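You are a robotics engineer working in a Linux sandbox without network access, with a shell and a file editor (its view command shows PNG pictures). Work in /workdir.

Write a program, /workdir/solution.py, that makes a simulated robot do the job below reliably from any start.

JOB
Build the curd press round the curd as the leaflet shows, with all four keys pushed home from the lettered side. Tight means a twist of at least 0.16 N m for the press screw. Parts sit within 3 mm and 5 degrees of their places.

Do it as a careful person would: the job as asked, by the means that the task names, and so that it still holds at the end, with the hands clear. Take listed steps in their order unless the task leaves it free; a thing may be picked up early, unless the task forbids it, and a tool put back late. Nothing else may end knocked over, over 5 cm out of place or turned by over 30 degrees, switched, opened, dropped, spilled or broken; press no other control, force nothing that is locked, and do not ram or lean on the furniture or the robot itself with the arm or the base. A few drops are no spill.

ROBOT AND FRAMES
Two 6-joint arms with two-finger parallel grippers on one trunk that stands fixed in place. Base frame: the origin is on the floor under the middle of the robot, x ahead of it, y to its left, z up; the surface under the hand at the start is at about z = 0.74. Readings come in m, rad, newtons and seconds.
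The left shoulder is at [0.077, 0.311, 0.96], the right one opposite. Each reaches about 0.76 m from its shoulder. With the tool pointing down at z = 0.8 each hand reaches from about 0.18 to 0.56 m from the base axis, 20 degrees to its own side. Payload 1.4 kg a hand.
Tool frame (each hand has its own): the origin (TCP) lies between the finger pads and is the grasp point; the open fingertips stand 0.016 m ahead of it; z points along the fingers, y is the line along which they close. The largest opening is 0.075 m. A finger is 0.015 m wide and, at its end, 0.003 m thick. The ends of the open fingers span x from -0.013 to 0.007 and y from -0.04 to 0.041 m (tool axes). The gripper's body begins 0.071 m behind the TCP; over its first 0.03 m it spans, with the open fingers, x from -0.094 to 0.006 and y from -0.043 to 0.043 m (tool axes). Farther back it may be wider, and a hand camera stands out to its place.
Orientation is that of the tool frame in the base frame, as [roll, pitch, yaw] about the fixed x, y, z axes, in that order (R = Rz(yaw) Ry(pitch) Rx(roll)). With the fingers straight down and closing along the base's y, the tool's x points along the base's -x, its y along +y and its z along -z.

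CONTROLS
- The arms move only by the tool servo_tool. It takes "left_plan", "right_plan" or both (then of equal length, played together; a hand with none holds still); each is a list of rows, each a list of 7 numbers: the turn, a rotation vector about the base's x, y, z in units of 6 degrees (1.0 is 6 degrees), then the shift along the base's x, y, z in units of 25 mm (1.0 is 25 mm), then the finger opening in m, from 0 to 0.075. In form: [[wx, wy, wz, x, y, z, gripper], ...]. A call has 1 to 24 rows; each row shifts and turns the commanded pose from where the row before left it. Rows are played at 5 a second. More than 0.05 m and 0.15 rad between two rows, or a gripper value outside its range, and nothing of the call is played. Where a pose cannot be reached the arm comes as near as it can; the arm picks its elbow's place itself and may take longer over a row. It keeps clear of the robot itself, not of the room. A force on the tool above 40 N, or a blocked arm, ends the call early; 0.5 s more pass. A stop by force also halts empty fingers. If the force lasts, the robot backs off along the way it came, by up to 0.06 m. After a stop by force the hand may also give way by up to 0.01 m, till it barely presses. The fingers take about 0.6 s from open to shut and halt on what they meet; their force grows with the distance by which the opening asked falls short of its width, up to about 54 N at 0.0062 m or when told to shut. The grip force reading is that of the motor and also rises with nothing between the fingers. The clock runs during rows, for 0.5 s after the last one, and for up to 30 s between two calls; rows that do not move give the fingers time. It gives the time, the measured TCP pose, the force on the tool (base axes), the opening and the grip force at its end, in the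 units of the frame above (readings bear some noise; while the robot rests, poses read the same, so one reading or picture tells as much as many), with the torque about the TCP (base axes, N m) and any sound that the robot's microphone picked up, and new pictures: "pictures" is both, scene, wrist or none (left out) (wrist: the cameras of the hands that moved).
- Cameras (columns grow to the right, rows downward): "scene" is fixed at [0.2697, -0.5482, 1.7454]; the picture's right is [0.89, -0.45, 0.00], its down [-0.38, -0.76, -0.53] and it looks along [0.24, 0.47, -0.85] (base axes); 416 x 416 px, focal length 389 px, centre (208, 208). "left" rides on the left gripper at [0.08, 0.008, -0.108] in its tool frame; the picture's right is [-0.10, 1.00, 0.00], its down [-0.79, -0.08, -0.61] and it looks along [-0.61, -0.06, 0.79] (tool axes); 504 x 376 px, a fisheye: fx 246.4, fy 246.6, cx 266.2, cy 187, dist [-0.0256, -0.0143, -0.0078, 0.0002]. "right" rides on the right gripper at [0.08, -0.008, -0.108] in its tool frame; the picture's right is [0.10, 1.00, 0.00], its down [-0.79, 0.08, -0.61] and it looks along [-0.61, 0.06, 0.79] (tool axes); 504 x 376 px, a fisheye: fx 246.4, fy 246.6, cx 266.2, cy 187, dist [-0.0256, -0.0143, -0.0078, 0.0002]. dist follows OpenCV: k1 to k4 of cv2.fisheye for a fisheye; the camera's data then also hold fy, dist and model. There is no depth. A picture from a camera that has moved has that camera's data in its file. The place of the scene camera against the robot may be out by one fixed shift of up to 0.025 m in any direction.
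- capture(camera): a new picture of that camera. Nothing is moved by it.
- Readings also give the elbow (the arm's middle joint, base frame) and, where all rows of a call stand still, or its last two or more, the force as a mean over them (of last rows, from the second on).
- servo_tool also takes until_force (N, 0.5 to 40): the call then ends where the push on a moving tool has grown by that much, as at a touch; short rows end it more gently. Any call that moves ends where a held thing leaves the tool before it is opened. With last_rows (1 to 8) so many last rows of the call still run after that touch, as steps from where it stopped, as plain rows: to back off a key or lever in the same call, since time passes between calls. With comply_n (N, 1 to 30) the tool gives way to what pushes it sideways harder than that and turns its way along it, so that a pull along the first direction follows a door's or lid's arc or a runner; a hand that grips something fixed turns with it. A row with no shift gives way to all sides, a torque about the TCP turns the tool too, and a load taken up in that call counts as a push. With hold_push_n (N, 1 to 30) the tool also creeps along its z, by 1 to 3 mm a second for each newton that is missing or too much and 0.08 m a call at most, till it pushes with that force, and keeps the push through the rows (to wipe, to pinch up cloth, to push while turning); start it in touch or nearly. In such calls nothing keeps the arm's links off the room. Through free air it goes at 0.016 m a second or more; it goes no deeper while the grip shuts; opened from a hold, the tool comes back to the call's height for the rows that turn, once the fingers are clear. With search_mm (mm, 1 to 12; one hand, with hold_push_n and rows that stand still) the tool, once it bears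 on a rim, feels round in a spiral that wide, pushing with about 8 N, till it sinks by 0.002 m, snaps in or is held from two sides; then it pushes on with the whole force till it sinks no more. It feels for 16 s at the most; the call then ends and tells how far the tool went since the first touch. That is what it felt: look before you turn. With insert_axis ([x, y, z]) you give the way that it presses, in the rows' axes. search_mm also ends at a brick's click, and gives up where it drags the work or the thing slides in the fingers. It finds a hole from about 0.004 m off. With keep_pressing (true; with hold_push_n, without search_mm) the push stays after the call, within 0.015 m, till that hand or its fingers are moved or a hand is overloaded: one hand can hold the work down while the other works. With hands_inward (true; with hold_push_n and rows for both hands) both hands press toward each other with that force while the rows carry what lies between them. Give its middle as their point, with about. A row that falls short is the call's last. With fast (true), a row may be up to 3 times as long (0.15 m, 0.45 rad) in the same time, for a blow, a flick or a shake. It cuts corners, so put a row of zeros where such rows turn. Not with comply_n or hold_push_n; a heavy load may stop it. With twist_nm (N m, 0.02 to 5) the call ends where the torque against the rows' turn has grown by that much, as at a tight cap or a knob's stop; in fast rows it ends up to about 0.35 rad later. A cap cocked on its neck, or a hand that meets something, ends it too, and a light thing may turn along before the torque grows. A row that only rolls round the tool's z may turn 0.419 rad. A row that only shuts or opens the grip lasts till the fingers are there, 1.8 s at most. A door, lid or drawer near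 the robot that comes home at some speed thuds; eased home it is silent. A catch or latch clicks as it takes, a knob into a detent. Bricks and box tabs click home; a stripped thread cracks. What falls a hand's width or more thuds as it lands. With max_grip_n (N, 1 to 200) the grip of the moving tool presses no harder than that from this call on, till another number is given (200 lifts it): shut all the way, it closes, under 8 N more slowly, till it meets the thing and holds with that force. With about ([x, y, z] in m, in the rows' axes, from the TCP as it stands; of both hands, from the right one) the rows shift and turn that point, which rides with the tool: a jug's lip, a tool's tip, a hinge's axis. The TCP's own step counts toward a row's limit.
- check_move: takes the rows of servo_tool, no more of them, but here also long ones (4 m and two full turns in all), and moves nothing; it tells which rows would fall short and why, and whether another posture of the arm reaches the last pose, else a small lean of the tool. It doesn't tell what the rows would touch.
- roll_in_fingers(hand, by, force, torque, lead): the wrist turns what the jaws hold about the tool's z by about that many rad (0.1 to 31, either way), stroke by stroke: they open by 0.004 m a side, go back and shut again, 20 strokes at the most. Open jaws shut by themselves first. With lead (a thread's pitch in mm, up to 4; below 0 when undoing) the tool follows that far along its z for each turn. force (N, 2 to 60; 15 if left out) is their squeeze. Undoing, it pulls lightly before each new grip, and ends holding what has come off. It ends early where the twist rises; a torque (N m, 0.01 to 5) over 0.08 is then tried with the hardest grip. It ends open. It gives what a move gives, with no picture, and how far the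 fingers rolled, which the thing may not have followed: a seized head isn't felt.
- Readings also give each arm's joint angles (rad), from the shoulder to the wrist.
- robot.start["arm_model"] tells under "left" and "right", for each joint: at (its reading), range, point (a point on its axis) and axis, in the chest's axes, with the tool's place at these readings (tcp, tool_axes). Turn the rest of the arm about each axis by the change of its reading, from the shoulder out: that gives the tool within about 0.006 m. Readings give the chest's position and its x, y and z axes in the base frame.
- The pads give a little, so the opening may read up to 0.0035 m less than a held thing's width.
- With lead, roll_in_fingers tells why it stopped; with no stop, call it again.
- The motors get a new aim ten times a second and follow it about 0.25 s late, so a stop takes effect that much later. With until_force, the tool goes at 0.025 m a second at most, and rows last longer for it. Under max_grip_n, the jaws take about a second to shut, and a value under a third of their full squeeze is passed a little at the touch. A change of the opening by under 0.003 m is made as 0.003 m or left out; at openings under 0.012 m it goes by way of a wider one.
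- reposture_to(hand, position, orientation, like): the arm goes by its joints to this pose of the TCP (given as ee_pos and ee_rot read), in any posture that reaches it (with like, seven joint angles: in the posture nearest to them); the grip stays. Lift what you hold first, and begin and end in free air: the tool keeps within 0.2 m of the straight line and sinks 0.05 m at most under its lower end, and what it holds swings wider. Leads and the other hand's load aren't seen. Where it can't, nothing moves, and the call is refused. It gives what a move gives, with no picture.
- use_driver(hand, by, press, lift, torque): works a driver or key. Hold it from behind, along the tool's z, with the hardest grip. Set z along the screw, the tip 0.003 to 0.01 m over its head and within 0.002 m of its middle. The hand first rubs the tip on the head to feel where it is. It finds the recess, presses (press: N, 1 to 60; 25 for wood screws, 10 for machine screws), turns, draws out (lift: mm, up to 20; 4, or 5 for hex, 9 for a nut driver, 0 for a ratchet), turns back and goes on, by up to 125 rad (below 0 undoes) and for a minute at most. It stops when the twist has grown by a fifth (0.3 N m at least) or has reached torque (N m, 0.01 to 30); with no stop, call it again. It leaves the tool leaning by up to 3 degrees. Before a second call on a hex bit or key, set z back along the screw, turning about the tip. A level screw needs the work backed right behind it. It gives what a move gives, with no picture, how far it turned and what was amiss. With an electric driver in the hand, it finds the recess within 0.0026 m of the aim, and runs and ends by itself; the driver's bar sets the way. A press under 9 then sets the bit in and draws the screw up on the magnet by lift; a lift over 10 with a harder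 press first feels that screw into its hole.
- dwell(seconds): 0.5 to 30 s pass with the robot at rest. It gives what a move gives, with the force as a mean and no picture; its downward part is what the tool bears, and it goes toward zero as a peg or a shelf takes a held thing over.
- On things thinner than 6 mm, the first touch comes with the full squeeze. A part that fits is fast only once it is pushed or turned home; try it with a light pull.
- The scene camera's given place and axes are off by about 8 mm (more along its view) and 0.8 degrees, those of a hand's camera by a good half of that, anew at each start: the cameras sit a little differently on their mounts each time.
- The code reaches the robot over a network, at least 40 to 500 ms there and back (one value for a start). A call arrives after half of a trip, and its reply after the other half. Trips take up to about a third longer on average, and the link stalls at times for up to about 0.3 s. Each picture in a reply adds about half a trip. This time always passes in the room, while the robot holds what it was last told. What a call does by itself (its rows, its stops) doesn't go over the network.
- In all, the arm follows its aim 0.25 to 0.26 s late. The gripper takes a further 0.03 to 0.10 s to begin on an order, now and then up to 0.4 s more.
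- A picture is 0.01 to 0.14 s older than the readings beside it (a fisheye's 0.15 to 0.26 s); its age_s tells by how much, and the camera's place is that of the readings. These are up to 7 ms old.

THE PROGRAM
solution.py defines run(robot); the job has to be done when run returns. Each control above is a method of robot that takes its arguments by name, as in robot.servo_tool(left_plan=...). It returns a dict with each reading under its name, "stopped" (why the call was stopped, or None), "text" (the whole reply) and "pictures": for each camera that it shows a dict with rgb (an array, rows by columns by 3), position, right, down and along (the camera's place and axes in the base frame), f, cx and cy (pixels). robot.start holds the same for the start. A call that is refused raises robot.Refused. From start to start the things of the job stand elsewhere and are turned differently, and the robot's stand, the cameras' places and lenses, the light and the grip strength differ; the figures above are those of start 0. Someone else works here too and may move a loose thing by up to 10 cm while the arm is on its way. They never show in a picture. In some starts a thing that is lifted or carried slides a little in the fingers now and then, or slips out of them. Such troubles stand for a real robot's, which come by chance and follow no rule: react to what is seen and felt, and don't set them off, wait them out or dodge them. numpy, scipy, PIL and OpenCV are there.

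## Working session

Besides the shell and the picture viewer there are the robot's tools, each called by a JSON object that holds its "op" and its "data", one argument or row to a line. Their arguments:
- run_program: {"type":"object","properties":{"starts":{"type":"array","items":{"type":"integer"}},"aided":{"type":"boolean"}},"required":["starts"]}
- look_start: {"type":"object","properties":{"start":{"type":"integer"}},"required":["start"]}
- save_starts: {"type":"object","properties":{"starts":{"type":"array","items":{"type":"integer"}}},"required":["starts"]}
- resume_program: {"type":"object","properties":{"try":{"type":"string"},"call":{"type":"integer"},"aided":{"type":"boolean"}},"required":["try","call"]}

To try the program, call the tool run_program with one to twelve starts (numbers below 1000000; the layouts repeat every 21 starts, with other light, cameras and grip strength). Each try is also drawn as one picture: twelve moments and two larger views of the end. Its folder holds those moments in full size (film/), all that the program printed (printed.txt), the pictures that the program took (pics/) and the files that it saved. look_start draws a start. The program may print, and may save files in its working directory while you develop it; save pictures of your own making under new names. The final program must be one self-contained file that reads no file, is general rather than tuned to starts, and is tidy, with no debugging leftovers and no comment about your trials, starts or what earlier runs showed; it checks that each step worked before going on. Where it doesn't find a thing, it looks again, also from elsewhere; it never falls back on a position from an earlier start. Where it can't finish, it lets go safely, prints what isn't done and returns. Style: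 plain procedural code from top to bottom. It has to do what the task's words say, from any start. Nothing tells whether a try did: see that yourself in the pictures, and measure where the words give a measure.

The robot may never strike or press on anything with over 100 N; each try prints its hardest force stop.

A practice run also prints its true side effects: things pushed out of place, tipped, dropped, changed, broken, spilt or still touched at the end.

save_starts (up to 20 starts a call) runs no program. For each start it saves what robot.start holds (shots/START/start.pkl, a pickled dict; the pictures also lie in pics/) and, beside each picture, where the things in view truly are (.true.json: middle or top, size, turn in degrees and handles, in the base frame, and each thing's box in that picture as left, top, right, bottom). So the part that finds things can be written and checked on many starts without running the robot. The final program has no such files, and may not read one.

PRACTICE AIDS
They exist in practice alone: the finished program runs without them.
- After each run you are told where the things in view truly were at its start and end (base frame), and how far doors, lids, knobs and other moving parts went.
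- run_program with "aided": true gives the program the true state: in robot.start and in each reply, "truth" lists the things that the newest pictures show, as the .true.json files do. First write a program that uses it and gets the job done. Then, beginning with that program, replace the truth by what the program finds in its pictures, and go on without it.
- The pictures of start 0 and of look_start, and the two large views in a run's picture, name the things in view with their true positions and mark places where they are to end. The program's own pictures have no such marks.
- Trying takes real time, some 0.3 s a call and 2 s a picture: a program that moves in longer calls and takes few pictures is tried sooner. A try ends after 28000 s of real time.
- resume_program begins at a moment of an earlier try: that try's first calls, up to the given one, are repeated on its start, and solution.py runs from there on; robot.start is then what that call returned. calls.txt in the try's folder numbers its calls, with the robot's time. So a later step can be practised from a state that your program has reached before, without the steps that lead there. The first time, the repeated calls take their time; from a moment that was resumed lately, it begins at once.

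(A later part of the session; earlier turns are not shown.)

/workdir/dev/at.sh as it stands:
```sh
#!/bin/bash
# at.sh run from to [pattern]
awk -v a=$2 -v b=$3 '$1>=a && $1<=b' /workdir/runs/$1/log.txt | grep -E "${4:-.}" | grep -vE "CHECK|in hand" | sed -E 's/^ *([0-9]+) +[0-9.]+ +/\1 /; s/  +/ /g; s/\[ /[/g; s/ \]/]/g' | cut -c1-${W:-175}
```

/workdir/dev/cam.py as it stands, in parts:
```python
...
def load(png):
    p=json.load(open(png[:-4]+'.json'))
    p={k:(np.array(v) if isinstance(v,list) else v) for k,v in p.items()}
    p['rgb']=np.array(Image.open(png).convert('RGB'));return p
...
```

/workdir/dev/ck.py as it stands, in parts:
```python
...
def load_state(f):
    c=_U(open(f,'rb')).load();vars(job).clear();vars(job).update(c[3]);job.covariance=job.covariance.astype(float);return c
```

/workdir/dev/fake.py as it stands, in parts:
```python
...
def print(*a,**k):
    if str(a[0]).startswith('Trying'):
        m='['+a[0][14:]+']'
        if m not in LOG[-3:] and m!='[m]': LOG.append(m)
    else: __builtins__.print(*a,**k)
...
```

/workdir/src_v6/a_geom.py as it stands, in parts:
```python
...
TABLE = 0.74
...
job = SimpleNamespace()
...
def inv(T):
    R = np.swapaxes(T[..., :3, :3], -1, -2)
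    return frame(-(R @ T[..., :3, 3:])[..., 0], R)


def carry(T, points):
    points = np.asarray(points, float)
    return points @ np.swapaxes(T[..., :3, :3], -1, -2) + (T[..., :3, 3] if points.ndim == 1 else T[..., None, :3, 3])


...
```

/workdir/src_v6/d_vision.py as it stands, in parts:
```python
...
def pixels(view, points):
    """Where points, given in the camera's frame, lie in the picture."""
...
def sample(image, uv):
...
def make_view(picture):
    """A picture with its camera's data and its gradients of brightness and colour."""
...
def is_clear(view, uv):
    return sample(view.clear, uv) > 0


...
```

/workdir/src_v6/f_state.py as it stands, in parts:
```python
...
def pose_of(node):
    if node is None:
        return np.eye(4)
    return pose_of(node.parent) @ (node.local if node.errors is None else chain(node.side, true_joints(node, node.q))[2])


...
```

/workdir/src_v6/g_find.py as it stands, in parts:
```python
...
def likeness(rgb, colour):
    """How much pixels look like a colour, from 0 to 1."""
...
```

```bash
cd /workdir && ls runs/026_start39 runs/026_start39/film | head -40; cat runs/026_start39/printed.txt | tail -30 | cut -c1-250; W=170 dev/at.sh 026_start39 20 135 | head -130
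```

```text
runs/026_start39:
calls.txt
ck_0020.pkl
ck_0031.pkl
ck_0043.pkl
ck_0054.pkl
ck_0072.pkl
ck_0079.pkl
ck_0093.pkl
ck_0106.pkl
ck_0124.pkl
ck_0146.pkl
ck_0166.pkl
ck_0184.pkl
ck_0201.pkl
ck_0233.pkl
ck_0255.pkl
ck_0282.pkl
ck_0305.pkl
ck_0324.pkl
ck_0341.pkl
ck_0359.pkl
ck_0369.pkl
ck_0405.pkl
ck_0426.pkl
ck_0444.pkl
ck_0464.pkl
ck_0475.pkl
ck_0494.pkl
ck_0508.pkl
ck_0517.pkl
ck_0528.pkl
ck_0547.pkl
ck_0560.pkl
ck_0575.pkl
ck_0599.pkl
ck_0608.pkl
ck_0625.pkl
ck_0637.pkl
ck_0647.pkl
ba41 pl61 cu48 si65 si142 en130 en140 fo126 pa86 up166 up89 lo114 lo86 be80 sh83 sh90 sc71 sh25 calls 883 t 2146 real 5830
20 look r base 0.76/2010/5 d1.0,0.2 
20 signs [[-1.0, 1.0, 6.2]]
20 LETTERED yaw 37
20 ===== 1 base
20 plan base left -0.33 direct pt [0. 0. -4.] lean 18 skew 0 seat [420. 30. 785.]
21 move r at [292. -451. 1000.] len 595 err [2.1 -1.2 0.2] w 74.9
22 move l at [508. 70. 833.] len 136 err [-0.4 -0.1 -0.3] w 69.1
23 look l base 0.77/1834/1 d0.4,0.2 T d[-6. -4. -3.] tilt 0 yaw 37.0
24 move l at [515. 75. 809.] len 25 err [-0. -0.7 1.3] w 69.1
25 look l base 0.78/1904/1 d0.5,0.1 T d[-6. -4. -3.] tilt 0 yaw 37.0
26 move l at [520. 80. 792.] len 20 err [0.5 0.8 1.6] w 69.1
27 fingers l 0.0 -> 60.0 F 56.2 moved [0.1 -0.1 -1.]
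28 move l at [516. 83. 806.] len 25 err [-3.6 3.1 -9.9] w 60.0
29 move l at [519. 79. 815.] len 11 err [-0.8 -0.8 -1.1] w 60.0
30 fingers l 0.0 -> 60.0 F 56.2 moved [0.2 -0.3 0.6]
31 look l base 0.79/1789/0 d0.2,0.2 T d[-5. -5. 1.] tilt 0 yaw 37.0
31 plan base left -0.31 direct pt [0.9 0.02 -3.24] lean 18 skew 0 seat [420. 30. 785.]
32 move l at [418. 31. 811.] len 112 err [-0.2 0.3 0.] w 60.0
33 look l base 0.74/1786/0 d0.1,0.1 T d[-7. -4. -2.] tilt 0 yaw -15.0
34 move l at [419. 30. 807.] len 12 err [1.1 -0.3 5.3] w 60.0
35 set_toe 2 foot [-0.7 0.6 1.8] rot [-0. -0.1 -0.2] toe [-0.7 0.6 1.8] F [0. 0. 0.]
36 rest_in 2 foot [-1.5 -0.5 0.1] rot [-0.2 0.2 -0.2] toe [-1.5 -0.5 0.1] F [0. 0. -10.2]
37 fingers l 69.4 -> 69.1 F 0.0 moved [0.1 0.3 -0.2]
38 move l at [404. 32. 834.] len 45 err [0.7 -1.8 0.1] w 69.1
39 look l base 0.78/1815/26 d2.4,0.9 T d[-7. -3. -5.] tilt 1 yaw -15.0
39 fits True foot [-1.8 -0.2 -0.] rot [-0.2 -0.4 -0.2] [] -> foot [-1.8 -0.2 -0.] rot [-0.2 -0.4 -0.2]
40 move l at [509. 125. 823.] len 140 err [1.3 -1.3 3.9] w 74.9
41 look l base 0.78/1843/2 d0.2,0.2 T d[-7. -3. -5.] tilt 1 yaw -15.0
41 signs [[1.0, -1.0, 6.3]]
42 move r at [323. -61. 817.] len 432 err [-0.9 -0.1 -0.5] w 74.9
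43 look r base 0.69/1844/4 d1.4,0.3 T d[-7. -3. -5.] tilt 1 yaw -15.0
43 signs [[-1.0, 1.0, 6.2]]
43 LETTERED yaw -15
43 fits True foot [-2.3 0.2 -0.1] rot [-0.2 -0.5 -0.3] [] -> foot [-2.3 0.2 -0.1] rot [-0.2 -0.5 -0.3]
43 ===== 2 plate
43 plan plate left -0.53 direct pt [0. 0. 13.] lean 0 skew 0 seat [417. 30. 782.]
44 move l at [514. 470. 819.] len 346 err [1.4 -0.8 1.] w 66.0
45 look l plate 0.74/701/1 d0.8,0.3 T d[-6. -5. -1.] tilt 0 yaw -90.0
46 move l at [513. 470. 791.] len 26 err [0.1 -0.2 0.4] w 66.0
47 look l plate 0.73/797/1 d0.4,0.2 T d[-6. -5. -0.] tilt 0 yaw -90.0
48 move l at [514. 470. 773.] len 18 err [0.6 -0.6 0.6] w 66.0
49 fingers l 0.0 -> 55.9 F 56.0 moved [0.1 -0.2 0.2]
50 move l at [512. 469. 796.] len 25 err [-1.3 -0.1 -2.6] w 55.9
51 move l at [513. 470. 797.] len 3 err [-0.9 0.3 -1.5] w 55.9
52 move l at [514. 468. 798.] len 2 err [0.1 -1.3 -0.9] w 55.9
53 fingers l 0.0 -> 55.9 F 55.6 moved [0.2 -0.2 0.1]
54 look l plate 0.70/873/1 d0.8,0.7 T d[-6. -4. 0.] tilt 0 yaw -90.0
54 plan plate left -0.07 direct pt [-0.06 0. 13.79] lean 0 skew 0 seat [417. 30. 782.]
55 move r at [289. -448. 998.] len 428 err [-0.6 1.7 -1.5] w 74.9
56 move l at [419. 29. 829.] len 450 err [0.3 0.2 1.7] w 55.9
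57 move r at [409. -130. 909.] len 352 err [-0.2 0.4 0.5] w 74.9
58 look l base 0.82/1182/6 d1.5,0.2 | plate 0.70/870/1 d0.3,0.3 T [1.3 1.2 28.5] est [2.5 1.6 27.1] tilt 5 yaw -1.0
59 look r base 0.75/1221/2 d0.7,0.2 | plate 0.60/324/4 d0.8,0.3 T [1.3 1.2 28.5] est [2.3 1.8 27.5] tilt 5 yaw -1.0
60 move l at [418. 30. 818.] len 13 err [-0.1 0.3 1.] w 55.9
61 look l base 0.82/1258/2 d0.3,0.2 | plate 0.71/872/1 d0.1,0.3 T [2.2 -2.6 16.5] est [2.2 -1.9 15.6] tilt 6 yaw 0.0
62 look r base 0.72/1224/1 d0.2,0.1 | plate 0.56/323/1 d0.2,0.2 T [2.2 -2.6 16.5] est [2.2 -1.8 15.6] tilt 6 yaw 0.0
63 set_toe 2 foot [3.6 -2.3 3.9] rot [-3.8 -2.6 -0.2] toe [3.8 -2.3 0.] F [-0. 0. -0.8]
64 enter 2 foot [-1. 0.5 4.6] rot [-3.7 -2.8 -0.2] toe [-0.8 0.5 0.6] F [-1.2 1.2 -1.]
65 enter 2 foot [-0.5 0.9 0.1] rot [-0. 0.1 0.3] F [-0. 0. -1.5]
66 rest_in 2 foot [-0.5 0.4 0.1] rot [0.3 0.1 0.2] F [-0. -0. -1.]
67 look l base 0.83/1116/2 d0.7,0.1 | plate 0.75/763/0 d0.3,0.4 T [-0.7 -0.3 3.5] est [-0.5 -0.3 2.9] tilt 1 yaw 0.0
68 look r base 0.74/1122/0 d0.1,0.0 | plate 0.63/210/2 d0.8,0.1 T [-0.7 -0.3 3.5] est [-0.1 -0.4 2.4] tilt 1 yaw 0.0
68 is_in True foot [-0.1 -0.4 -0.1] rot [0.3 0.3 0.1]
69 fingers l 66.0 -> 66.0 F 0.0 moved [-0.5 0.1 -0.4]
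70 move l at [414. 31. 847.] len 45 err [-0.9 0.2 -2.6] w 66.0
71 look l base 0.87/1294/3 d1.4,0.2 | plate 0.77/709/3 d1.7,1.2 T [-0.7 -0.3 2.5] est [-1. -0.2 3.7] tilt 1 yaw 0.0
72 look r base 0.75/1173/0 d0.0,0.0 | plate 0.67/333/9 d1.8,0.8 T [-0.7 -0.3 2.5] est [-0.1 -0.4 2.2] tilt 1 yaw 0.0
72 fits True foot [-0.2 -0.4 -0.3] rot [0.3 0.8 0.] [] -> foot [-0.1 -0.3 -0.2] rot [0.3 0.7 0.]
72 ===== 3 curd
72 plan curd left -0.0 direct pt [0. 0. 20.] lean 2 skew 0 seat [417. 30. 793.]
73 move l at [385. 364. 828.] len 336 err [1. -0.3 2.2] w 62.9
74 look l curd 0.75/356/2 d0.3,1.4 T d[-6. -4. -1.] tilt 0 yaw -78.0
75 move l at [386. 364. 800.] len 30 err [-0.1 0.1 1.4] w 62.9
76 look l curd 0.75/412/2 d0.9,0.5 T d[-6. -4. -1.] tilt 0 yaw -78.0
77 move l at [385. 364. 780.] len 20 err [-1.5 0. -0.3] w 62.9
78 fingers l 0.0 -> 49.0 F 2.8 moved [0.9 -0.4 0.6]
79 move l at [386. 364. 804.] len 25 err [0.2 0. -1.6] w 49.0
79 plan curd left -0.0 direct pt [-0.34 0. 20.3] lean 1 skew 0 seat [417. 30. 793.]
80 move r at [290. -450. 1000.] len 353 err [-0.4 0. -0.5] w 74.9
81 move l at [416. 30. 844.] len 337 err [-0.2 -0.4 1.2] w 49.0
82 move r at [383. -152. 844.] len 349 err [1. 1. 0.8] w 74.9
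83 look l base 0.82/898/3 d1.1,0.2 T [-1.1 -0.5 49.5] est [0.1 -0.2 48.] tilt 3 yaw 179.0
84 look r base 0.82/926/1 d0.6,0.1 T [-1. -0.5 49.5] est [0. -0.2 48.] tilt 3 yaw 179.0
85 move l at [415. 31. 832.] len 10 err [-0.7 0.4 -0.8] w 49.0
86 look l base 0.82/935/3 d0.6,0.1 T [-2.1 -0.7 39.5] est [-1.1 -0.1 37.6] tilt 2 yaw 180.0
87 look r base 0.82/932/1 d0.3,0.1 | plate! 0.43/188/1 d0.0,0.0 T [-2.1 -0.7 39.5] est [-1.1 -0.1 37.6] tilt 2 yaw 180.0
88 set_toe 2 foot [0.4 1.1 1.4] rot [0.2 0.1 0.] toe [0.4 1.1 1.4] F [0. 0. 0.]
89 rest_in 2 foot [0.6 1.1 -1.] rot [0.2 -0. 0.] toe [0.6 1.1 -1.] F [-0. -0. -2.6]
90 fingers l 63.0 -> 62.9 F 0.1 moved [0.2 0.3 -0.]
91 move l at [418. 31. 866.] len 45 err [1.5 -0.4 -1.1] w 62.9
92 look l base 0.86/1128/1 d0.5,0.0 | curd 0.87/301/1 d0.8,0.8 T [-0.6 0.8 28.5] est [0.3 1.5 27.5] tilt 1 yaw 180.0
93 look r base 0.77/1010/0 d0.3,0.0 | plate! 0.38/151/1 d0.0,0.0 | curd 0.51/124/2 d0.8,0.1 T [-0.6 0.8 28.5] est [0. 1.7 28.1] tilt 1 yaw 180.0
93 fits True foot [0.3 1.7 0.1] rot [0.1 -0.8 -0.] [] -> foot [0.2 1.6 0.1] rot [-0. -0.6 -0.1]
93 ===== 4 side board
93 plan side board left -1.05 direct pt [0. 0. 72.] lean 9 skew 6 seat [407. -6. 773.]
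94 move l at [575. 456. 874.] len 451 err [1. 1.3 -3.5] w 28.8
95 look l side b 0.76/511/2 d0.6,0.8 T d[-7. -5. -1.] tilt 0 yaw -90.0
96 move l at [577. 452. 853.] len 23 err [-0.6 -1.1 2.3] w 28.8
97 look l side b 0.74/563/1 d0.4,0.2 T d[-6. -5. -1.] tilt 0 yaw -90.0
98 move l at [580. 452. 837.] len 20 err [0.1 0.9 4.6] w 28.8
99 move l at [579. 451. 831.] len 5 err [-0.9 -0.5 -2.1] w 28.8
100 move l at [580. 451. 832.] len 2 err [0.4 -0.3 -0.7] w 28.8
101 fingers l 0.0 -> 14.2 F 6.7 moved [-3. -0.4 0.4]
102 move l at [577. 450. 856.] len 25 err [-0.3 -0.4 -1.8] w 13.9
103 move l at [576. 450. 855.] len 2 err [-0.7 -0.4 -2.4] w 13.9
104 move l at [577. 451. 858.] len 3 err [0.4 0.7 1.] w 13.9
105 fingers l 0.0 -> 13.2 F 54.1 moved [-1.2 -0.2 -1.1]
106 look l side b 0.78/424/1 d0.8,0.3 T d[-6. -5. 0.] tilt 5 yaw -89.0
106 plan side board left -0.03 direct pt [-0.06 -0.14 71.79] lean 8 skew 0 seat [407. -6. 773.]
107 move l at [405. -3. 888.] len 485 err [0.2 -0.8 2.6] w 13.2
108 move r at [414. -134. 816.] len 47 err [-0.9 0.4 0.1] w 74.9
109 look l base 0.87/584/3 d1.3,0.1 | side b 0.83/425/1 d0.2,0.2 T [-0.7 -35.6 60.6] est [0.8 -35. 58.4] tilt 6 yaw 0.0
110 look r base 0.72/993/0 d0.2,0.1 | plate! 0.30/107/1 d0.0,0.0 | side b 0.71/622/7 d1.9,0.3 T [-0.7 -35.6 60.6] est [0. -34.7 59.8] tilt 6 yaw 0.0
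111 move l at [404. -2. 875.] len 13 err [-0.2 -0.3 -0.] w 13.2
112 look l base 0.86/605/2 d0.6,0.1 | side b 0.84/427/0 d0.2,0.1 T [1.2 -39.2 47.5] est [1.6 -38. 46.9] tilt 6 yaw 0.0
113 look r base 0.71/832/1 d0.1,0.1 | side b 0.79/609/1 d0.3,0.1 T [1.2 -39.2 47.5] est [1.5 -37.9 47.] tilt 6 yaw 0.0
114 set_toe 2 foot [4.6 -4.4 16.6] rot [-4.6 -3.7 -0.1] toe [4.7 -4.6 11.5] F [-0. 0. -0.8]
115 enter 2 foot [3.7 1.4 11.7] rot [-4. -3.5 -0.] toe [3.8 1.3 6.9] F [-0. 1.3 -1.]
116 enter 2 foot [-0.1 -0.3 9.4] rot [0.1 -3.6 0.] toe [0. -0.4 5.] F [-1.6 0. -1.]
117 enter 2 foot [0.2 1.3 0.4] rot [0.2 0.2 0.2] F [-0. 0. -1.5]
118 rest_in 2 foot [0.5 1.6 0.4] rot [0.1 0.2 0.2] F [-0. -0. -1.6]
119 look l base 0.86/600/1 d1.1,0.1 | side b 0.84/406/0 d0.1,0.1 T [0.4 -37.3 25.5] est [0.4 -36.9 25.4] tilt 1 yaw 0.0
120 look r base 0.57/787/1 d0.3,0.0 | side b 0.83/391/1 d0.5,0.0 T [0.4 -37.3 25.5] est [0.5 -36.8 25.1] tilt 1 yaw 0.0
120 is_in True foot [0.4 0.7 0.1] rot [0.1 0.1 0.2]
121 fingers l 23.0 -> 23.3 F 0.1 moved [0.7 0.1 -0.8]
122 move l at [402. -4. 898.] len 45 err [1. -0.3 -0.4] w 23.3
123 look l base 0.86/579/1 d0.8,0.1 | side b 0.71/523/1 d0.7,0.5 T [-0.5 -37.6 25.6] est [-0. -37. 25.4] tilt 1 yaw 0.0
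124 look r base 0.70/639/0 d0.2,0.1 | curd! 0.43/92/1 d0.0,0.0 | side b 0.84/485/1 d0.5,0.5 T [-0.5 -37.6 25.6] est [0.2 -37. 25.1] tilt 1 yaw 0.0
124 fits True foot [0.2 0.4 0.1] rot [-0.1 0.1 0.3] [] -> foot [0.1 0.2 0.1] rot [-0.1 0.1 0.3]
124 ===== 5 side board
```

```bash
cd /workdir && ls runs/026_start39 | grep -v ck_ ; ls runs/026_start39/film; ls runs/026_start39/pics | head; cat dev/show.py
```

```text
calls.txt
film
film.png
log.txt
pics
printed.txt
solution.py
v
00_0s.png
01_76s.png
02_134s.png
03_198s.png
04_316s.png
05_493s.png
06_765s.png
07_1008s.png
08_1246s.png
09_1458s.png
10_1803s.png
11_2146s.png
000_left.json
000_left.png
000_right.json
000_right.png
000_scene.json
000_scene.png
002_left.json
002_left.png
005_right.json
005_right.png
import cv2,numpy as np,glob,sys,os
if os.path.exists("/workdir/tmp/a.png"): os.remove("/workdir/tmp/a.png")
# show.py run cols crop(x0,y0,x1,y1|-) calls...
run,cols,crop=sys.argv[1],int(sys.argv[2]),sys.argv[3]
ims=[]
for c in sys.argv[4:]:
    r=run
    if ':' in c: r,c=c.split(':')
    f=glob.glob(f'/workdir/runs/{r}/v/{int(c):04d}?.jpg')[0];im=cv2.imread(f)
    if crop!='-':
        x0,y0,x1,y1=map(int,crop.split(','));im=im[y0:y1,x0:x1]
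    im=((im/255.)**float(os.environ.get("G",1))*255).astype(np.uint8);z=float(os.environ.get("S",1));im=cv2.resize(im,None,fx=z,fy=z,interpolation=cv2.INTER_CUBIC);cv2.putText(im,f[-9:-4],(5,20),0,.7,(0,0,255),2);ims.append(im)
while len(ims)%cols: ims.append(ims[0]*0)
S=np.vstack([np.hstack(ims[i:i+cols]) for i in range(0,len(ims),cols)])
if S.shape[1]>1500: S=cv2.resize(S,None,fx=1500/S.shape[1],fy=1500/S.shape[1],interpolation=cv2.INTER_AREA)
cv2.imwrite('/workdir/tmp/a.png',S)
```

View /workdir/runs/026_start39/film/04_316s.png

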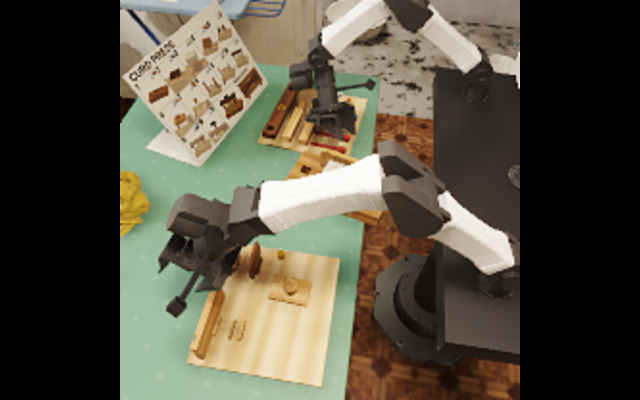

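```bash
cd /workdir && W=170 dev/at.sh 026_start39 124 150 | head -50; python3 dev/show.py 026_start39 2 - 41 43 127 129
```

```text
124 look r base 0.70/639/0 d0.2,0.1 | curd! 0.43/92/1 d0.0,0.0 | side b 0.84/485/1 d0.5,0.5 T [-0.5 -37.6 25.6] est [0.2 -37. 25.1] tilt 1 yaw 0.0
124 fits True foot [0.2 0.4 0.1] rot [-0.1 0.1 0.3] [] -> foot [0.1 0.2 0.1] rot [-0.1 0.1 0.3]
124 ===== 5 side board
124 plan side board left -1.86 staging pt [0. 0. 68.] lean 19 skew 18 seat [340. 331. 740.]
125 move l at [617. 444. 868.] len 497 err [-1.7 1.1 -2.1] w 35.3
126 look l side b 0.80/519/2 d0.4,0.3 T d[-6. -5. -0.] tilt 0 yaw -90.0
127 move l at [626. 445. 845.] len 25 err [-0.4 -1.8 0.3] w 35.3
128 look l side b 0.80/581/0 d0.3,0.0 T d[-6. -5. -0.] tilt 0 yaw -90.0
129 move l at [632. 449. 829.] len 19 err [0.1 0.7 1.2] w 35.3
130 fingers l 0.0 -> 17.3 F 5.7 moved [-3.3 0.7 -2.4]
131 STOPPED stopped in row 5 (left hand): the held thing left the tool; the commanded pose is now the measured one
132 fingers l 23.0 -> 22.8 F 0.1 moved [-0.6 -0.7 -2.]
133 move l at [617. 446. 890.] len 45 err [-1.7 1.4 -4.] w 22.8
133 move l at [617. 446. 890.] len 25 err [-12.1 -4. 38.4] w 22.8
133 PRINT Trying again: the side board slipped out of the fingers
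134 move l at [677. 415. 906.] len 69 err [0.1 -1.2 0.] w 74.9
135 look l left t 0.87/128/9 d4.0,0.5 | base! 0.00/0/0 d0.0,0.0 T d[-16. -8. 7.] tilt 0 yaw -90.0
135 find side board True 0.6 [635. 449. 787.]
135 plan side board left -1.59 staging pt [0. 0. 68.] lean 38 skew 12 seat [340. 331. 740.]
136 move l at [622. 417. 863.] len 69 err [-0.2 -0.5 1.4] w 29.0
137 look l side b 0.67/541/1 d0.2,0.2 T d[-6. -5. -0.] tilt 0 yaw -90.0
138 move l at [629. 433. 843.] len 26 err [0.1 -0.3 2.5] w 29.0
139 look l side b 0.67/576/1 d0.8,0.2 T d[-6. -5. -0.] tilt 0 yaw -90.0
140 move l at [634. 443. 828.] len 21 err [1.1 -0.9 1.1] w 29.0
141 move l at [633. 444. 825.] len 2 err [-0.1 0.5 -1.1] w 29.0
142 fingers l 0.0 -> 13.9 F 55.8 moved [-1.1 0.1 -0.2]
143 move l at [631. 444. 846.] len 25 err [-0.9 -0.2 -4.4] w 13.4
144 move l at [633. 444. 856.] len 4 err [1.3 0.4 5.8] w 13.4
145 fingers l 0.0 -> 13.4 F 56.1 moved [-0.3 -0. -0.6]
146 look l side b 0.63/307/2 d1.0,0.9 T d[-6. -4. 1.] tilt 8 yaw -98.0
146 plan side board left -0.7 staging pt [-0.95 0.09 67.25] lean 37 skew 0 seat [340. 331. 740.]
147 move l at [339. 324. 833.] len 316 err [-1.6 -1.3 -1.9] w 13.4
148 look l side b 0.82/304/2 d0.5,0.3 T d[-4. -4. -3.] tilt 1 yaw -86.0
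149 move l at [339. 325. 824.] len 9 err [-1.2 -0.2 -1.7] w 13.4
150 set_toe 2 foot [-1.5 1.9 3.2] rot [0.4 0.4 0.3] toe [-1.5 1.9 3.2] F [0. 0. 0.]Traceback (most recent call last):
  File "/workdir/dev/show.py", line 9, in <module>
    f=glob.glob(f'/workdir/runs/{r}/v/{int(c):04d}?.jpg')[0];im=cv2.imread(f)
      ~~~~~~~~~~~~~~~~~~~~~~~~~~~~~~~~~~~~~~~~~~~~~~~~~~~^^^
IndexError: list index out of range
```

```bash
cd /workdir && ls shots | tr '\n' ' '; python3 - <<'E'
import json,glob
f=sorted(glob.glob('shots/18/**/*.true.json',recursive=True));print(f)
d=json.load(open(f[0]));print(type(d))
for t in (d if isinstance(d,list) else d.get('things',d)): print(str(t)[:200])
E
```

```text
0 1 10 11 12 13 14 15 16 17 18 19 2 3 4 5 6 7 8 9 ['shots/18/pics/000_left.true.json', 'shots/18/pics/000_right.true.json', 'shots/18/pics/000_scene.true.json']
<class 'dict'>
{'name': 'press base', 'centre': [0.516, 0.077, 0.762], 'size': [0.27, 0.13, 0.045], 'yaw': 37.0, 'tilt': 0, 'foot_top_z': [0.74, 0.785], 'box': [60, 157, 146, 249]}
{'name': 'drain plate', 'centre': [0.507, 0.465, 0.755], 'size': [0.088, 0.057, 0.011], 'yaw': -90.0, 'tilt': 0, 'foot_top_z': [0.75, 0.761], 'box': [239, 193, 284, 219]}
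{'name': 'curd block', 'centre': [0.381, 0.36, 0.77], 'size': [0.084, 0.054, 0.04], 'yaw': -78.0, 'tilt': 0, 'foot_top_z': [0.75, 0.79], 'box': [165, 137, 223, 182]}
{'name': 'grooved board', 'centre': [0.629, 0.445, 0.787], 'size': [0.14, 0.014, 0.074], 'yaw': -90.0, 'tilt': 0, 'foot_top_z': [0.75, 0.824], 'box': [223, 253, 289, 269]}
{'name': 'end board', 'centre': [0.629, 0.29, 0.781], 'size': [0.07, 0.01, 0.062], 'yaw': -90.0, 'tilt': 0, 'foot_top_z': [0.75, 0.812], 'box': [200, 240, 210, 265]}
{'name': 'press upright', 'centre': [0.58, -0.215, 0.763], 'size': [0.026, 0.026, 0.178], 'yaw': 97.0, 'tilt': 90, 'foot_top_z': [0.75, 0.776], 'box': [42, 218, 77, 236]}
{'name': 'grooved board', 'centre': [0.574, 0.445, 0.787], 'size': [0.14, 0.014, 0.074], 'yaw': -90.0, 'tilt': 0, 'foot_top_z': [0.75, 0.824], 'box': [219, 222, 290, 256]}
{'name': 'end board', 'centre': [0.574, 0.29, 0.781], 'size': [0.07, 0.01, 0.062], 'yaw': -90.0, 'tilt': 0, 'foot_top_z': [0.75, 0.812]}
{'name': 'press upright', 'centre': [0.528, -0.209, 0.763], 'size': [0.026, 0.026, 0.178], 'yaw': 97.0, 'tilt': 90, 'foot_top_z': [0.75, 0.776], 'box': [36, 207, 69, 225]}
{'name': 'long key', 'centre': [0.463, -0.122, 0.758], 'size': [0.016, 0.016, 0.11], 'yaw': -97.0, 'tilt': 90, 'foot_top_z': [0.75, 0.766], 'box': [45, 181, 63, 212]}
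{'name': 'long key', 'centre': [0.457, -0.172, 0.758], 'size': [0.016, 0.016, 0.11], 'yaw': -97.0, 'tilt': 90, 'foot_top_z': [0.75, 0.766], 'box': [37, 180, 54, 210]}
{'name': 'short key', 'centre': [0.428, -0.219, 0.758], 'size': [0.016, 0.016, 0.064], 'yaw': -97.0, 'tilt': 90, 'foot_top_z': [0.75, 0.766], 'box': [30, 180, 40, 198]}
{'name': 'short key', 'centre': [0.423, -0.268, 0.758], 'size': [0.016, 0.016, 0.064], 'yaw': -97.0, 'tilt': 90, 'foot_top_z': [0.75, 0.766], 'box': [24, 179, 34, 197]}
{'name': 'press follower', 'centre': [0.48, 0.338, 0.765], 'size': [0.088, 0.059, 0.031], 'yaw': -3.0, 'tilt': 0, 'foot_top_z': [0.75, 0.781], 'box': [200, 180, 214, 216]}
{'name': 'thrust pad', 'centre': [0.52, 0.255, 0.759], 'size': [0.018, 0.018, 0.019], 'yaw': -10.0, 'tilt': 0, 'foot_top_z': [0.75, 0.769]}
{'name': 'press beam', 'centre': [0.632, -0.258, 0.761], 'size': [0.25, 0.04, 0.022], 'yaw': -97.0, 'tilt': 0, 'foot_top_z': [0.75, 0.772], 'box': [38, 224, 85, 247]}
```

```bash
cd /workdir && cat dev/dbg.py; cat dev/mk.sh; cat src/d_vision.py; cat src/e_hand.py
```

```text
exec(open('/workdir/dev/ck.py').read())
exec('def why'+open('/workdir/dev/study.py').read().split('def why')[1])
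import glob,collections
def last(run): return load_state(sorted(glob.glob(f'/workdir/runs/{run}/v/*.pkl'))[-1])
def named(n): return [t for t in job.things if t.name==n]
def reasons(arm,thing,T,col='tool'):
    tb=GRASPS[thing.name];c=collections.Counter()
    for G,w in zip(getattr(tb,col),tb.width):
        if (T@G)[2,2]<-.3:
            r=why(arm,T@G,opening_for(w),[thing])
            if r.startswith('IK'): c['IK']+=1
            else:
                p=r.split(' ',2); c['ok' if float(p[1])>-1 and float(p[0][2:])>.03 else 'lw' if float(p[1])>-1 else p[2]]+=1
    return c.most_common(8)
def scene():
    for t in known_things(): print(t.name,(carry(pose_of(t),middle_of(t.form))/MM).round(),round(yaw_of(pose_of(t))/DEG),'lost'*t.lost,end='; ')
    print()
#!/bin/bash
# dev/mk.sh [final]
cd /workdir
if [ "$1" = final ]; then cat src/*.py > solution.py; else cat src/*.py dev/hook.py $1 > solution.py; fi
python3 -m py_compile solution.py && wc -l solution.py


# ---------------------------------------------------------------- pictures

MIX = np.array([[0.35, 0.45, 0.2], [0.9, -0.9, 0], [0.3, 0.3, -0.6]], np.float32)


def bulge(view, angle):
    k, square = view.dist, np.minimum(angle, 1.3) ** 2
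    return 1 + square * (k[0] + square * (k[1] + square * (k[2] + square * k[3])))


def pixels(view, points):
    """Where points, given in the camera's frame, lie in the picture."""
    x, y, z = points[..., 0], points[..., 1], points[..., 2]
    r = np.hypot(x, y) + 1e-12
    angle = np.arctan2(r, z)
    scale = angle * bulge(view, angle) / r
    return np.stack([x * scale, y * scale], -1) * view.focal + view.centre


def rays(view, uv):
    """Unit directions, in the camera's frame, of places in the picture."""
    xy = (np.asarray(uv, float) - view.centre) / view.focal
    r = np.hypot(xy[..., 0], xy[..., 1]) + 1e-12
    angle = r
    for _ in range(6):
        angle = r / bulge(view, angle)
    return np.concatenate([xy * (np.sin(angle) / r)[..., None], np.cos(angle)[..., None]], -1)


def sample(image, uv):
    uv = np.asarray(uv, np.float32)
    flat = uv.reshape(-1, 2)
    padded = np.zeros((len(flat) // 256 + 1, 256, 2), np.float32)
    padded.reshape(-1, 2)[:len(flat)] = flat
    values = cv2.remap(image, padded, None, cv2.INTER_LINEAR)
    return values.reshape(-1, *image.shape[2:])[:len(flat)].reshape(*uv.shape[:-1], *image.shape[2:])


def make_view(picture):
    """A picture with its camera's data and its gradients of brightness and colour."""
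    rgb = np.asarray(picture["rgb"], np.float32)
    axes = np.column_stack([picture["right"], picture["down"], picture["along"]])
    view = SimpleNamespace(
        rgb=np.asarray(picture["rgb"], np.uint8), dist=picture.get("dist"),
        focal=np.array([picture["f"], picture.get("fy", picture["f"])]), centre=np.array([picture["cx"], picture["cy"]]) - 0.5,
        pose=frame(picture["position"], Rotation.from_matrix(axes).as_matrix()))
    soft = cv2.GaussianBlur(rgb, (0, 0), 0.7)
    channels = cv2.transform(soft, MIX)
    level = cv2.GaussianBlur(channels[..., 0], (0, 0), 2.0)[..., None] + 40
    du, dv = (cv2.resize(cv2.Scharr(channels, -1, *order, scale=1 / 32) / level, None, fx=2, fy=2, interpolation=cv2.INTER_CUBIC)
              for order in ((1, 0), (0, 1)))
    view.slopes = cv2.merge([cv2.transform(product, np.ones((1, 3))) for product in (du * du, du * dv, dv * dv)])
    view.clear = np.zeros(rgb.shape[:2], np.uint8)
    view.clear[3:-3, 3:-3] = 1
    v, u = np.indices(rgb.shape[:2])
    view.clear[np.hypot(u - view.centre[0], v - view.centre[1]) > 250] = 0
    return view


def is_clear(view, uv):
    return sample(view.clear, uv) > 0


def edge_strength(view, uv, normals):
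    """How sharply the picture changes across the normals at uv, less its change along the edge."""
    uu, mixed, vv = np.moveaxis(sample(view.slopes, 2 * uv + 0.5), -1, 0)
    nu, nv = normals[..., 0].astype(np.float32), normals[..., 1].astype(np.float32)
    across = uu * nu ** 2 + mixed * (2 * nu * nv) + vv * nv ** 2
    return np.sqrt(np.maximum(3 * across - 2 * (uu + vv), 0))


# ---------------------------------------------------------------- fitting a shape to a picture

EDGE_FLOOR = 0.025
EDGE_ERROR = 0.3 * MM


def hidden_by(boxes, eye, points, margin):
    """Which points the boxes, grown by margin, hide from the eye (or each from its own eye); all in one frame."""
    steps = (1 / (points - eye + 1e-12)).astype(np.float32).T
    low, high = ((side[..., None] - np.atleast_2d(eye).T).astype(np.float32) for side in (boxes[:, 0] - margin, boxes[:, 1] + margin))
    enter, leave = 0.0, 1.0
    for axis in range(3):
        a, b = low[:, axis] * steps[axis], high[:, axis] * steps[axis]
        enter, leave = np.maximum(enter, np.minimum(a, b)), np.minimum(leave, np.maximum(a, b))
    return (enter < leave).any(0)


def rounded(eye, points, tangents, weights, bevels):
    """Where edges show to the eye if they are rounded off; bevels lead from the middle of the rounding to the sharp edge."""
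    core, outward = points - bevels, unit(bevels)
    rim = unit(np.cross(tangents, core - eye))
    facing = (rim * outward).sum(1, keepdims=True)
    contour = (np.abs(facing) > 0.63) | ~bevels.any(1, keepdims=True)
    return core + norm(bevels)[:, None] / 2 ** 0.5 * np.where(contour, rim * np.sign(facing), outward), tangents, weights * np.where(contour[:, 0], 1, 0.15)


def outline(view, form, T, others=(), margin=1.0 * MM):
    """The edge points of form at T that view can see: points and tangents in form's frame, and weights."""
    eye = carry(inv(T), view.pose[:3, 3])
    pieces = [(form.points, form.tangents, form.weights, form.bevels)]
    for x, y, radius, bottom, top in form.tubes:
        bearing = np.arctan2(eye[1] - y, eye[0] - x)
        spread = np.arccos(min(1.0, radius / np.hypot(eye[0] - x, eye[1] - y)))
        n = max(2, round((top - bottom) / (2 * MM)))
        for a in (bearing - spread, bearing + spread):
            flank = [[x + radius * np.cos(a), y + radius * np.sin(a), bottom + (top - bottom) * (i + 0.5) / n] for i in range(n)]
            pieces.append((flank, [Z * (top - bottom) / n] * n, np.ones(n), np.zeros((n, 3))))
    points, tangents, weights, bevels = map(np.concatenate, zip(*pieces))
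    seen = np.flatnonzero(is_clear(view, pixels(view, carry(inv(view.pose) @ T, points))))
    seen = seen[~hidden_by(form.boxes, eye, points[seen], -0.1 * MM)]
    for other, place in others:
        into = inv(place) @ T
        bounds = np.array([[other.low, other.high]])
        near = seen[hidden_by(bounds, carry(into, eye), carry(into, points[seen]), margin)]
        if len(near):
            seen = np.setdiff1d(seen, near[hidden_by(other.boxes, carry(into, eye), carry(into, points[near]), margin)])
    edges = points[seen], tangents[seen], weights[seen]
    return rounded(eye, *edges, bevels[seen]) if bevels.any() else edges


def drawn(view, T, points, tangents):
    """Pixels, unit normals and lengths in pixels of edge pieces."""
    into = inv(view.pose) @ T
    uv = pixels(view, carry(into, points))
    along = pixels(view, carry(into, points + tangents * 0.1)) - uv
    length = np.hypot(along[:, 0], along[:, 1]) + 1e-9
    return uv, np.column_stack([-along[:, 1], along[:, 0]]) / length[:, None], length * 10


def edge_peaks(view, uv, normals, reach):
    """Offsets and merits of the picture's edges along each normal, within reach pixels."""
    step = 0.5 if reach < 5 else 1.0
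    offsets = np.arange(-reach - step, reach + 1.5 * step, step)
    offsets = offsets.astype(np.float32)
    places = np.stack([uv[:, a, None].astype(np.float32) + offsets * normals[:, a, None].astype(np.float32) for a in (0, 1)], -1)
    s = edge_strength(view, places, normals[:, None])
    before, middle, after = s[:, :-2], s[:, 1:-1], s[:, 2:]
    peak = (middle > before) & (middle >= after) & is_clear(view, places[:, 1:-1])
    fine = np.clip((before - after) / np.minimum(2 * (before - 2 * middle + after), -1e-9), -0.5, 0.5)
    return offsets[1:-1] + fine * step, peak * middle ** 2 / (middle ** 2 + EDGE_FLOOR ** 2) * np.sqrt(0.3 + np.minimum(middle / 0.15, 0.7))


def jacobian(view, T, points, normals):
    """How far each edge point moves along its normal for a nudge of T."""
    arms = points @ T[:3, :3].T
    seen = carry(inv(view.pose), arms + T[:3, 3])
    uv = pixels(view, seen)
    pull = np.column_stack([((pixels(view, seen + 1e-5 * axis) - uv) * normals).sum(1) for axis in view.pose[:3, :3]]) / 1e-5
    return np.column_stack([np.cross(arms, pull), pull])


def firmness(turns, shifts, axes=None):
    """The information matrix of a pose known within turns (degrees) and shifts (mm) along the axes."""
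    R = np.kron(np.eye(2), np.eye(3) if axes is None else axes[:3, :3])
    return R @ np.diag(np.r_[np.ones(3) * turns * DEG, np.ones(3) * shifts * MM] ** -2) @ R.T


def match(view, form, T, others=()):
    """The share of the visible outline that lies on edges of the picture, and its length in pixels."""
    points, tangents, weights = outline(view, form, T, others)
    if len(points) < 4:
        return 0.0, 0.0
    uv, normals, length = drawn(view, T, points, tangents)
    offsets, merit = edge_peaks(view, uv, normals, 2)
    weights = weights * length
    return float((merit * np.exp(-offsets ** 2 / 2)).max(1) @ weights / weights.sum()), float(weights.sum())


def fit(view, form, T, known, others=(), blurs=(4, 2.5, 1.5, 1.0, 0.7), prior=None):
    """Move form from T till its outline lies on the picture's edges; known tells how firm the prior pose is.

    Each edge as a whole may lie a little off the shape's, so a long edge counts for little more than a short one.
    """
    prior = T if prior is None else prior
    info = known
    for blur in blurs:
        points, tangents, weights = outline(view, form, T, others)
        if len(points) < 6:
            break
        uv, normals, length = drawn(view, T, points, tangents)
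        offsets, merit = edge_peaks(view, uv, normals, int(np.ceil(2.5 * blur)))
        J = jacobian(view, T, points, normals)
        edge = np.r_[0, np.cumsum(norm(np.diff(points, axis=0) - tangents[:-1]) > 0.4 * norm(tangents[:-1]))]
        members = (edge == np.arange(edge[-1] + 1)[:, None]).astype(float)
        trueness = ((EDGE_ERROR * view.focal[0] / norm(carry(T, points[members.argmax(1)]) - view.pose[:3, 3])) ** 2 + 0.03) ** -1
        weights = weights * np.minimum(length, 4) / 8 / max(0.4, 0.5 * blur) ** 2
        off, move = gap(prior, T), np.zeros(6)
        for _ in range(5):
            rest = offsets - (J @ move).astype(np.float32)[:, None]
            share = merit * np.exp(-np.minimum(rest ** 2 / (2 * blur ** 2), 30))
            share /= share.sum(1, keepdims=True) + 0.15
            rows, misses = np.column_stack([J, np.ones(len(J))]) * (weights * share.sum(1))[:, None], weights * (share * offsets).sum(1)
            sums = members @ rows
            absorbed = sums[:, :6].T / (sums[:, 6] + trueness)
            info = known + J.T @ rows[:, :6] - absorbed @ sums[:, :6]
            move = np.linalg.solve(info, J.T @ misses - absorbed @ (members @ misses) - known @ off)
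        T = nudged(T, move)
    score, length = match(view, form, T, others)
    off = gap(prior, T)
    return SimpleNamespace(pose=T, score=score, length=length, info=info, strain=float(off @ known @ off))


def slides(view, form, T, reach, others=(), count=3):
    """The few shifts of form across the line of sight, within reach pixels, that best match the picture."""
    points, tangents, weights = outline(view, form, T, others)
    if len(points) < 6:
        return [T]
    some = slice(None, None, max(1, len(points) // 150))
    uv, normals, length = drawn(view, T, points[some], tangents[some])
    steps = np.arange(-reach, reach + 1, 1.5)
    grid = np.stack(np.meshgrid(steps, steps), -1)
    places = uv.astype(np.float32) + grid[:, :, None].astype(np.float32)
    s = edge_strength(view, places, normals)
    merit = np.where(is_clear(view, places), s / (s + 2 * EDGE_FLOOR), 0.2) @ (weights[some] * length)
    merit = merit.astype(np.float32)
    peaks = np.argwhere(merit >= cv2.dilate(merit, np.ones((3, 3))))
    peaks = sorted(peaks, key=lambda p: -merit[tuple(p)])[:count]
    middle = carry(inv(view.pose) @ T, points.mean(0))
    at = pixels(view, middle)
    return [shifted(T, view.pose[:3, :3] @ (rays(view, at + grid[tuple(p)]) * norm(middle) - middle)) for p in peaks]


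def locate(view, form, T, known, others=(), reach=12):
    """fit, begun at several places round T; the best of them."""
    blurs = (3, 2, 1.5) if reach < 20 else (6, 4.5, 3, 2, 1.5)
    fits = [fit(view, form, start, known, others, blurs, T) for start in slides(view, form, T, reach, others)]
    return fit(view, form, max(fits, key=lambda f: f.score - 0.004 * f.strain).pose, known, others, (1.0, 0.7), T)


# ---------------------------------------------------------------- the gripper in its own camera

FINGER_OUTLINES = np.array([
    [[-48, 1.0, -41], [-40.9, 1.7, -26.2], [-6.3, 0.1, 14.2], [7.5, 0.2, 16.3], [7.8, 2.0, 15.5], [8.0, 6.3, -12.7], [8.7, 23.2, -54.2], [8.3, 23.7, -62]],
    [[-46.7, 1.9, -32.4], [-28, 1.0, -10.3], [-9.7, 0.0, 11.8], [7.5, 0.2, 16.3], [7.8, 2.0, 15.5], [8.1, 6.7, -12.9], [8.1, 22.3, -50.1], [5.1, 24.4, -64.8]]])


def finger_outlines(arm):
    """The two fingers' outlines, as their camera sees them, in mm in the tool's frame."""
    return [(line + [0, arm.width / MM / 2, 0]) * [1, s * arm.side, 1] for line, s in zip(FINGER_OUTLINES, BOTH)]


def mask_gripper(view, arm):
    def trace(line):
        points = np.concatenate([np.linspace(a, b, 5) for a, b in zip(line, line[1:])])
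        return np.round(pixels(view, carry(inv(arm.camera.local), points * MM))).astype(np.int32)

    covered = np.zeros_like(view.clear)
    for line in finger_outlines(arm):
        cv2.fillPoly(covered, [trace(np.vstack([line, line[-1] - 15 * Z, line[0] - 15 * Z]))], 1)
    rail = trace(np.array([[6, y, -62] for y in (-200, -50, 0, 50, 200)]))
    cv2.fillPoly(covered, [np.vstack([rail, [[600, 500], [-100, 500]]]).astype(np.int32)], 1)
    view.clear[cv2.dilate(covered, cv2.getStructuringElement(cv2.MORPH_ELLIPSE, (7, 7))) > 0] = 0
```

```bash
cd /workdir && cat dev/ck.py | head -40; ls runs/026_start39/v | head -12; ls runs/026_start39/pics | grep png | head -24 | tr '\n' ' '; head -30 runs/026_start39/log.txt | cut -c1-150
```

```text
exec(open('/workdir/dev/t.py').read())
import types
_m = types.ModuleType('solmod'); _m.Node = Node; sys.modules['solmod'] = _m
_STATIC = {**{('kind', n): k for n, k in KINDS.items()}, **{('form', n): k.form for n, k in KINDS.items()}}
class _U(pickle.Unpickler):
    def persistent_load(self, k): return _STATIC.get(tuple(k))
def load_state(f):
    c=_U(open(f,'rb')).load();vars(job).clear();vars(job).update(c[3]);job.covariance=job.covariance.astype(float);return c
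0018.pkl
0018l.jpg
0020.pkl
0020r.jpg
0023.pkl
0023l.jpg
0025.pkl
0025l.jpg
0031.pkl
0031l.jpg
0033.pkl
0033l.jpg
000_left.png 000_right.png 000_scene.png 002_left.png 005_right.png 007_left.png 010_right.png 012_left.png 015_right.png 017_left.png 020_right.png 023_left.png 025_right.png 030_left.png 033_left.png 040_left.png 043_left.png 051_left.png 053_left.png 056_right.png 058_left.png 061_left.png 069_left.png 075_left.png    1    2.4 move l at [360. 330. 990.] len 194 err [-0.3  0.2 -0.5] w 74.9
   3    5.5 move r at [ 360. -330.  990.] len 142 err [ 0.2 -0.3 -0.1] w 74.9
   5    8.2 move l at [310. 331. 971.] len 53 err [0.4 0.6 1.4] w 74.9
   7   10.6 move r at [ 310. -330.  969.] len 54 err [ 0.1 -0.1 -0.6] w 74.9
   9   14.0 move l at [419. 151. 998.] len 213 err [-1.3  0.5 -1.7] w 74.9
  11   17.1 move r at [ 481. -350.  980.] len 171 err [0.7 0.2 0. ] w 74.9
  13   20.4 move l at [479. 350. 980.] len 210 err [-0.9 -0.4  0.1] w 74.9
  15   23.7 move r at [ 420. -151. 1000.] len 210 err [ 0.3 -1.1 -0.1] w 74.9
  16   23.7 find base True 0.72 [523.  82. 765.]
  16   23.7 find left tray True 0.5 [526. 385. 745.]
  16   23.7 find curd True 0.66 [388. 364. 771.]
  16   23.7 find plate True 0.63 [513. 471. 756.]
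  16   23.7 find follower True 0.56 [487. 343. 766.]
  16   23.7 find pad True 0.67 [527. 259. 759.]
  16   23.7 find right tray True 0.5 [ 531. -241.  745.]
  16   23.7 find beam True 0.72 [ 639. -253.  761.]
  16   23.7 find screw True 0.62 [ 486. -344.  760.]
  17   56.9 move l at [518. 205. 820.] len 221 err [ 1.7  0.2 -0. ] w 74.9
  18   56.9 look l base 0.78/1889/2 d1.0,0.2 
  18   56.9 signs [[1.0, -1.0, 7.6]]
  19   61.8 move r at [611.  25. 846.] len 296 err [ 0.3 -0.3  1.8] w 74.9
  20   61.8 look r base 0.76/2010/5 d1.0,0.2 
  20   61.8 signs [[-1.0, 1.0, 6.2]]
  20   61.8 LETTERED yaw 37
  20   61.8 ===== 1 base
  20   61.8 CHECKPOINT install
  20   61.8 plan base left -0.33 direct pt [ 0.  0. -4.] lean 18 skew 0 seat [420.  30. 785.]
  21   69.7 move r at [ 292. -451. 1000.] len 595 err [ 2.1 -1.2  0.2] w 74.9
  22   73.3 move l at [508.  70. 833.] len 136 err [-0.4 -0.1 -0.3] w 69.1
  23   73.3 look l base 0.77/1834/1 d0.4,0.2 T d[-6. -4. -3.] tilt 0 yaw 37.0
```

```bash
cd /workdir && cat > tmp/edge.py <<'E'
exec(open('/workdir/dev/dbg.py').read())
import json
from PIL import Image
ims=[]
for run in sorted(glob.glob('/workdir/runs/026_start*')):
    load_state(sorted(glob.glob(run+'/v/*.pkl'))[0])
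    kept=[n for n in job.nodes if n.parent is None and not hasattr(n,'name')][2:10]
    pics=sorted(glob.glob(run+'/pics/*.png'))[3:11]
    out=[]
    for n,f in zip(kept,pics):
        d=json.load(open(f[:-4]+'.json'));d['rgb']=np.array(Image.open(f).convert('RGB'))
        v=make_view(d);v.pose=n.local
        xs,ys=np.meshgrid(np.arange(0.15,0.45,0.002),np.arange(-0.6,0.6,0.02))
        P=np.stack([xs,ys,0*xs+TABLE],-1);uv=pixels(v,carry(inv(v.pose),P))
        g=(likeness(sample(v.rgb,uv),'green')>0.7)&is_clear(v,uv)
        g=cv2.erode(g.astype(np.uint8),np.ones((1,5)))>0
        e=[(round(y[0],2),round(x[r.argmax()]-0.004,3)) for x,y,r in zip(xs,ys,g) if r.any()]
        out.append(e)
    print(run[-7:],[ (min(x for _,x in e) if e else None) for e in out], [round(pose_of(t)[0,3],3) for t in job.trays])
E
python3 tmp/edge.py
```

```text
_start0 [np.float64(0.214), np.float64(0.226), np.float64(0.212), np.float64(0.222), np.float64(0.222), np.float64(0.406), np.float64(0.378), np.float64(0.214)] [np.float64(0.426), np.float64(0.427)]
_start1 [np.float64(0.278), np.float64(0.28), np.float64(0.276), np.float64(0.278), np.float64(0.28), np.float64(0.426), np.float64(0.412), np.float64(0.28)] [np.float64(0.477), np.float64(0.472)]
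start23 [np.float64(0.284), np.float64(0.282), np.float64(0.28), np.float64(0.278), np.float64(0.282), np.float64(0.404), np.float64(0.434), np.float64(0.284)] [np.float64(0.499), np.float64(0.499)]
start27 [np.float64(0.272), np.float64(0.28), np.float64(0.27), np.float64(0.276), np.float64(0.28), np.float64(0.4), np.float64(0.418), np.float64(0.272)] [np.float64(0.477), np.float64(0.506)]
start29 [np.float64(0.23), np.float64(0.23), np.float64(0.23), np.float64(0.228), np.float64(0.228), np.float64(0.41), np.float64(0.4), np.float64(0.23)] [np.float64(0.433), np.float64(0.452)]
start30 [np.float64(0.286), np.float64(0.286), np.float64(0.282), np.float64(0.284), np.float64(0.286), np.float64(0.404), np.float64(0.416), np.float64(0.286)] [np.float64(0.484), np.float64(0.477)]
start35 [np.float64(0.278), np.float64(0.278), np.float64(0.276), np.float64(0.276), np.float64(0.276), np.float64(0.406), np.float64(0.388), np.float64(0.278)] [np.float64(0.468), np.float64(0.48)]
start39 [np.float64(0.334), np.float64(0.336), np.float64(0.332), np.float64(0.332), np.float64(0.338), np.float64(0.422), np.float64(0.416), np.float64(0.338)] [np.float64(0.525), np.float64(0.531)]
_start4 [np.float64(0.282), np.float64(0.28), np.float64(0.28), np.float64(0.278), np.float64(0.28), np.float64(0.4), np.float64(0.408), np.float64(0.282)] [np.float64(0.503), np.float64(0.492)]
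start40 [np.float64(0.226), np.float64(0.232), np.float64(0.224), np.float64(0.23), np.float64(0.23), np.float64(0.406), np.float64(0.392), np.float64(0.226)] [np.float64(0.43), np.float64(0.439)]
_start5 [np.float64(0.278), np.float64(0.28), np.float64(0.276), np.float64(0.28), np.float64(0.282), np.float64(0.396), np.float64(0.408), np.float64(0.278)] [np.float64(0.477), np.float64(0.47)]
_start7 [np.float64(0.226), np.float64(0.228), np.float64(0.224), np.float64(0.226), np.float64(0.222), np.float64(0.39), np.float64(0.376), np.float64(0.228)] [np.float64(0.428), np.float64(0.412)]
```

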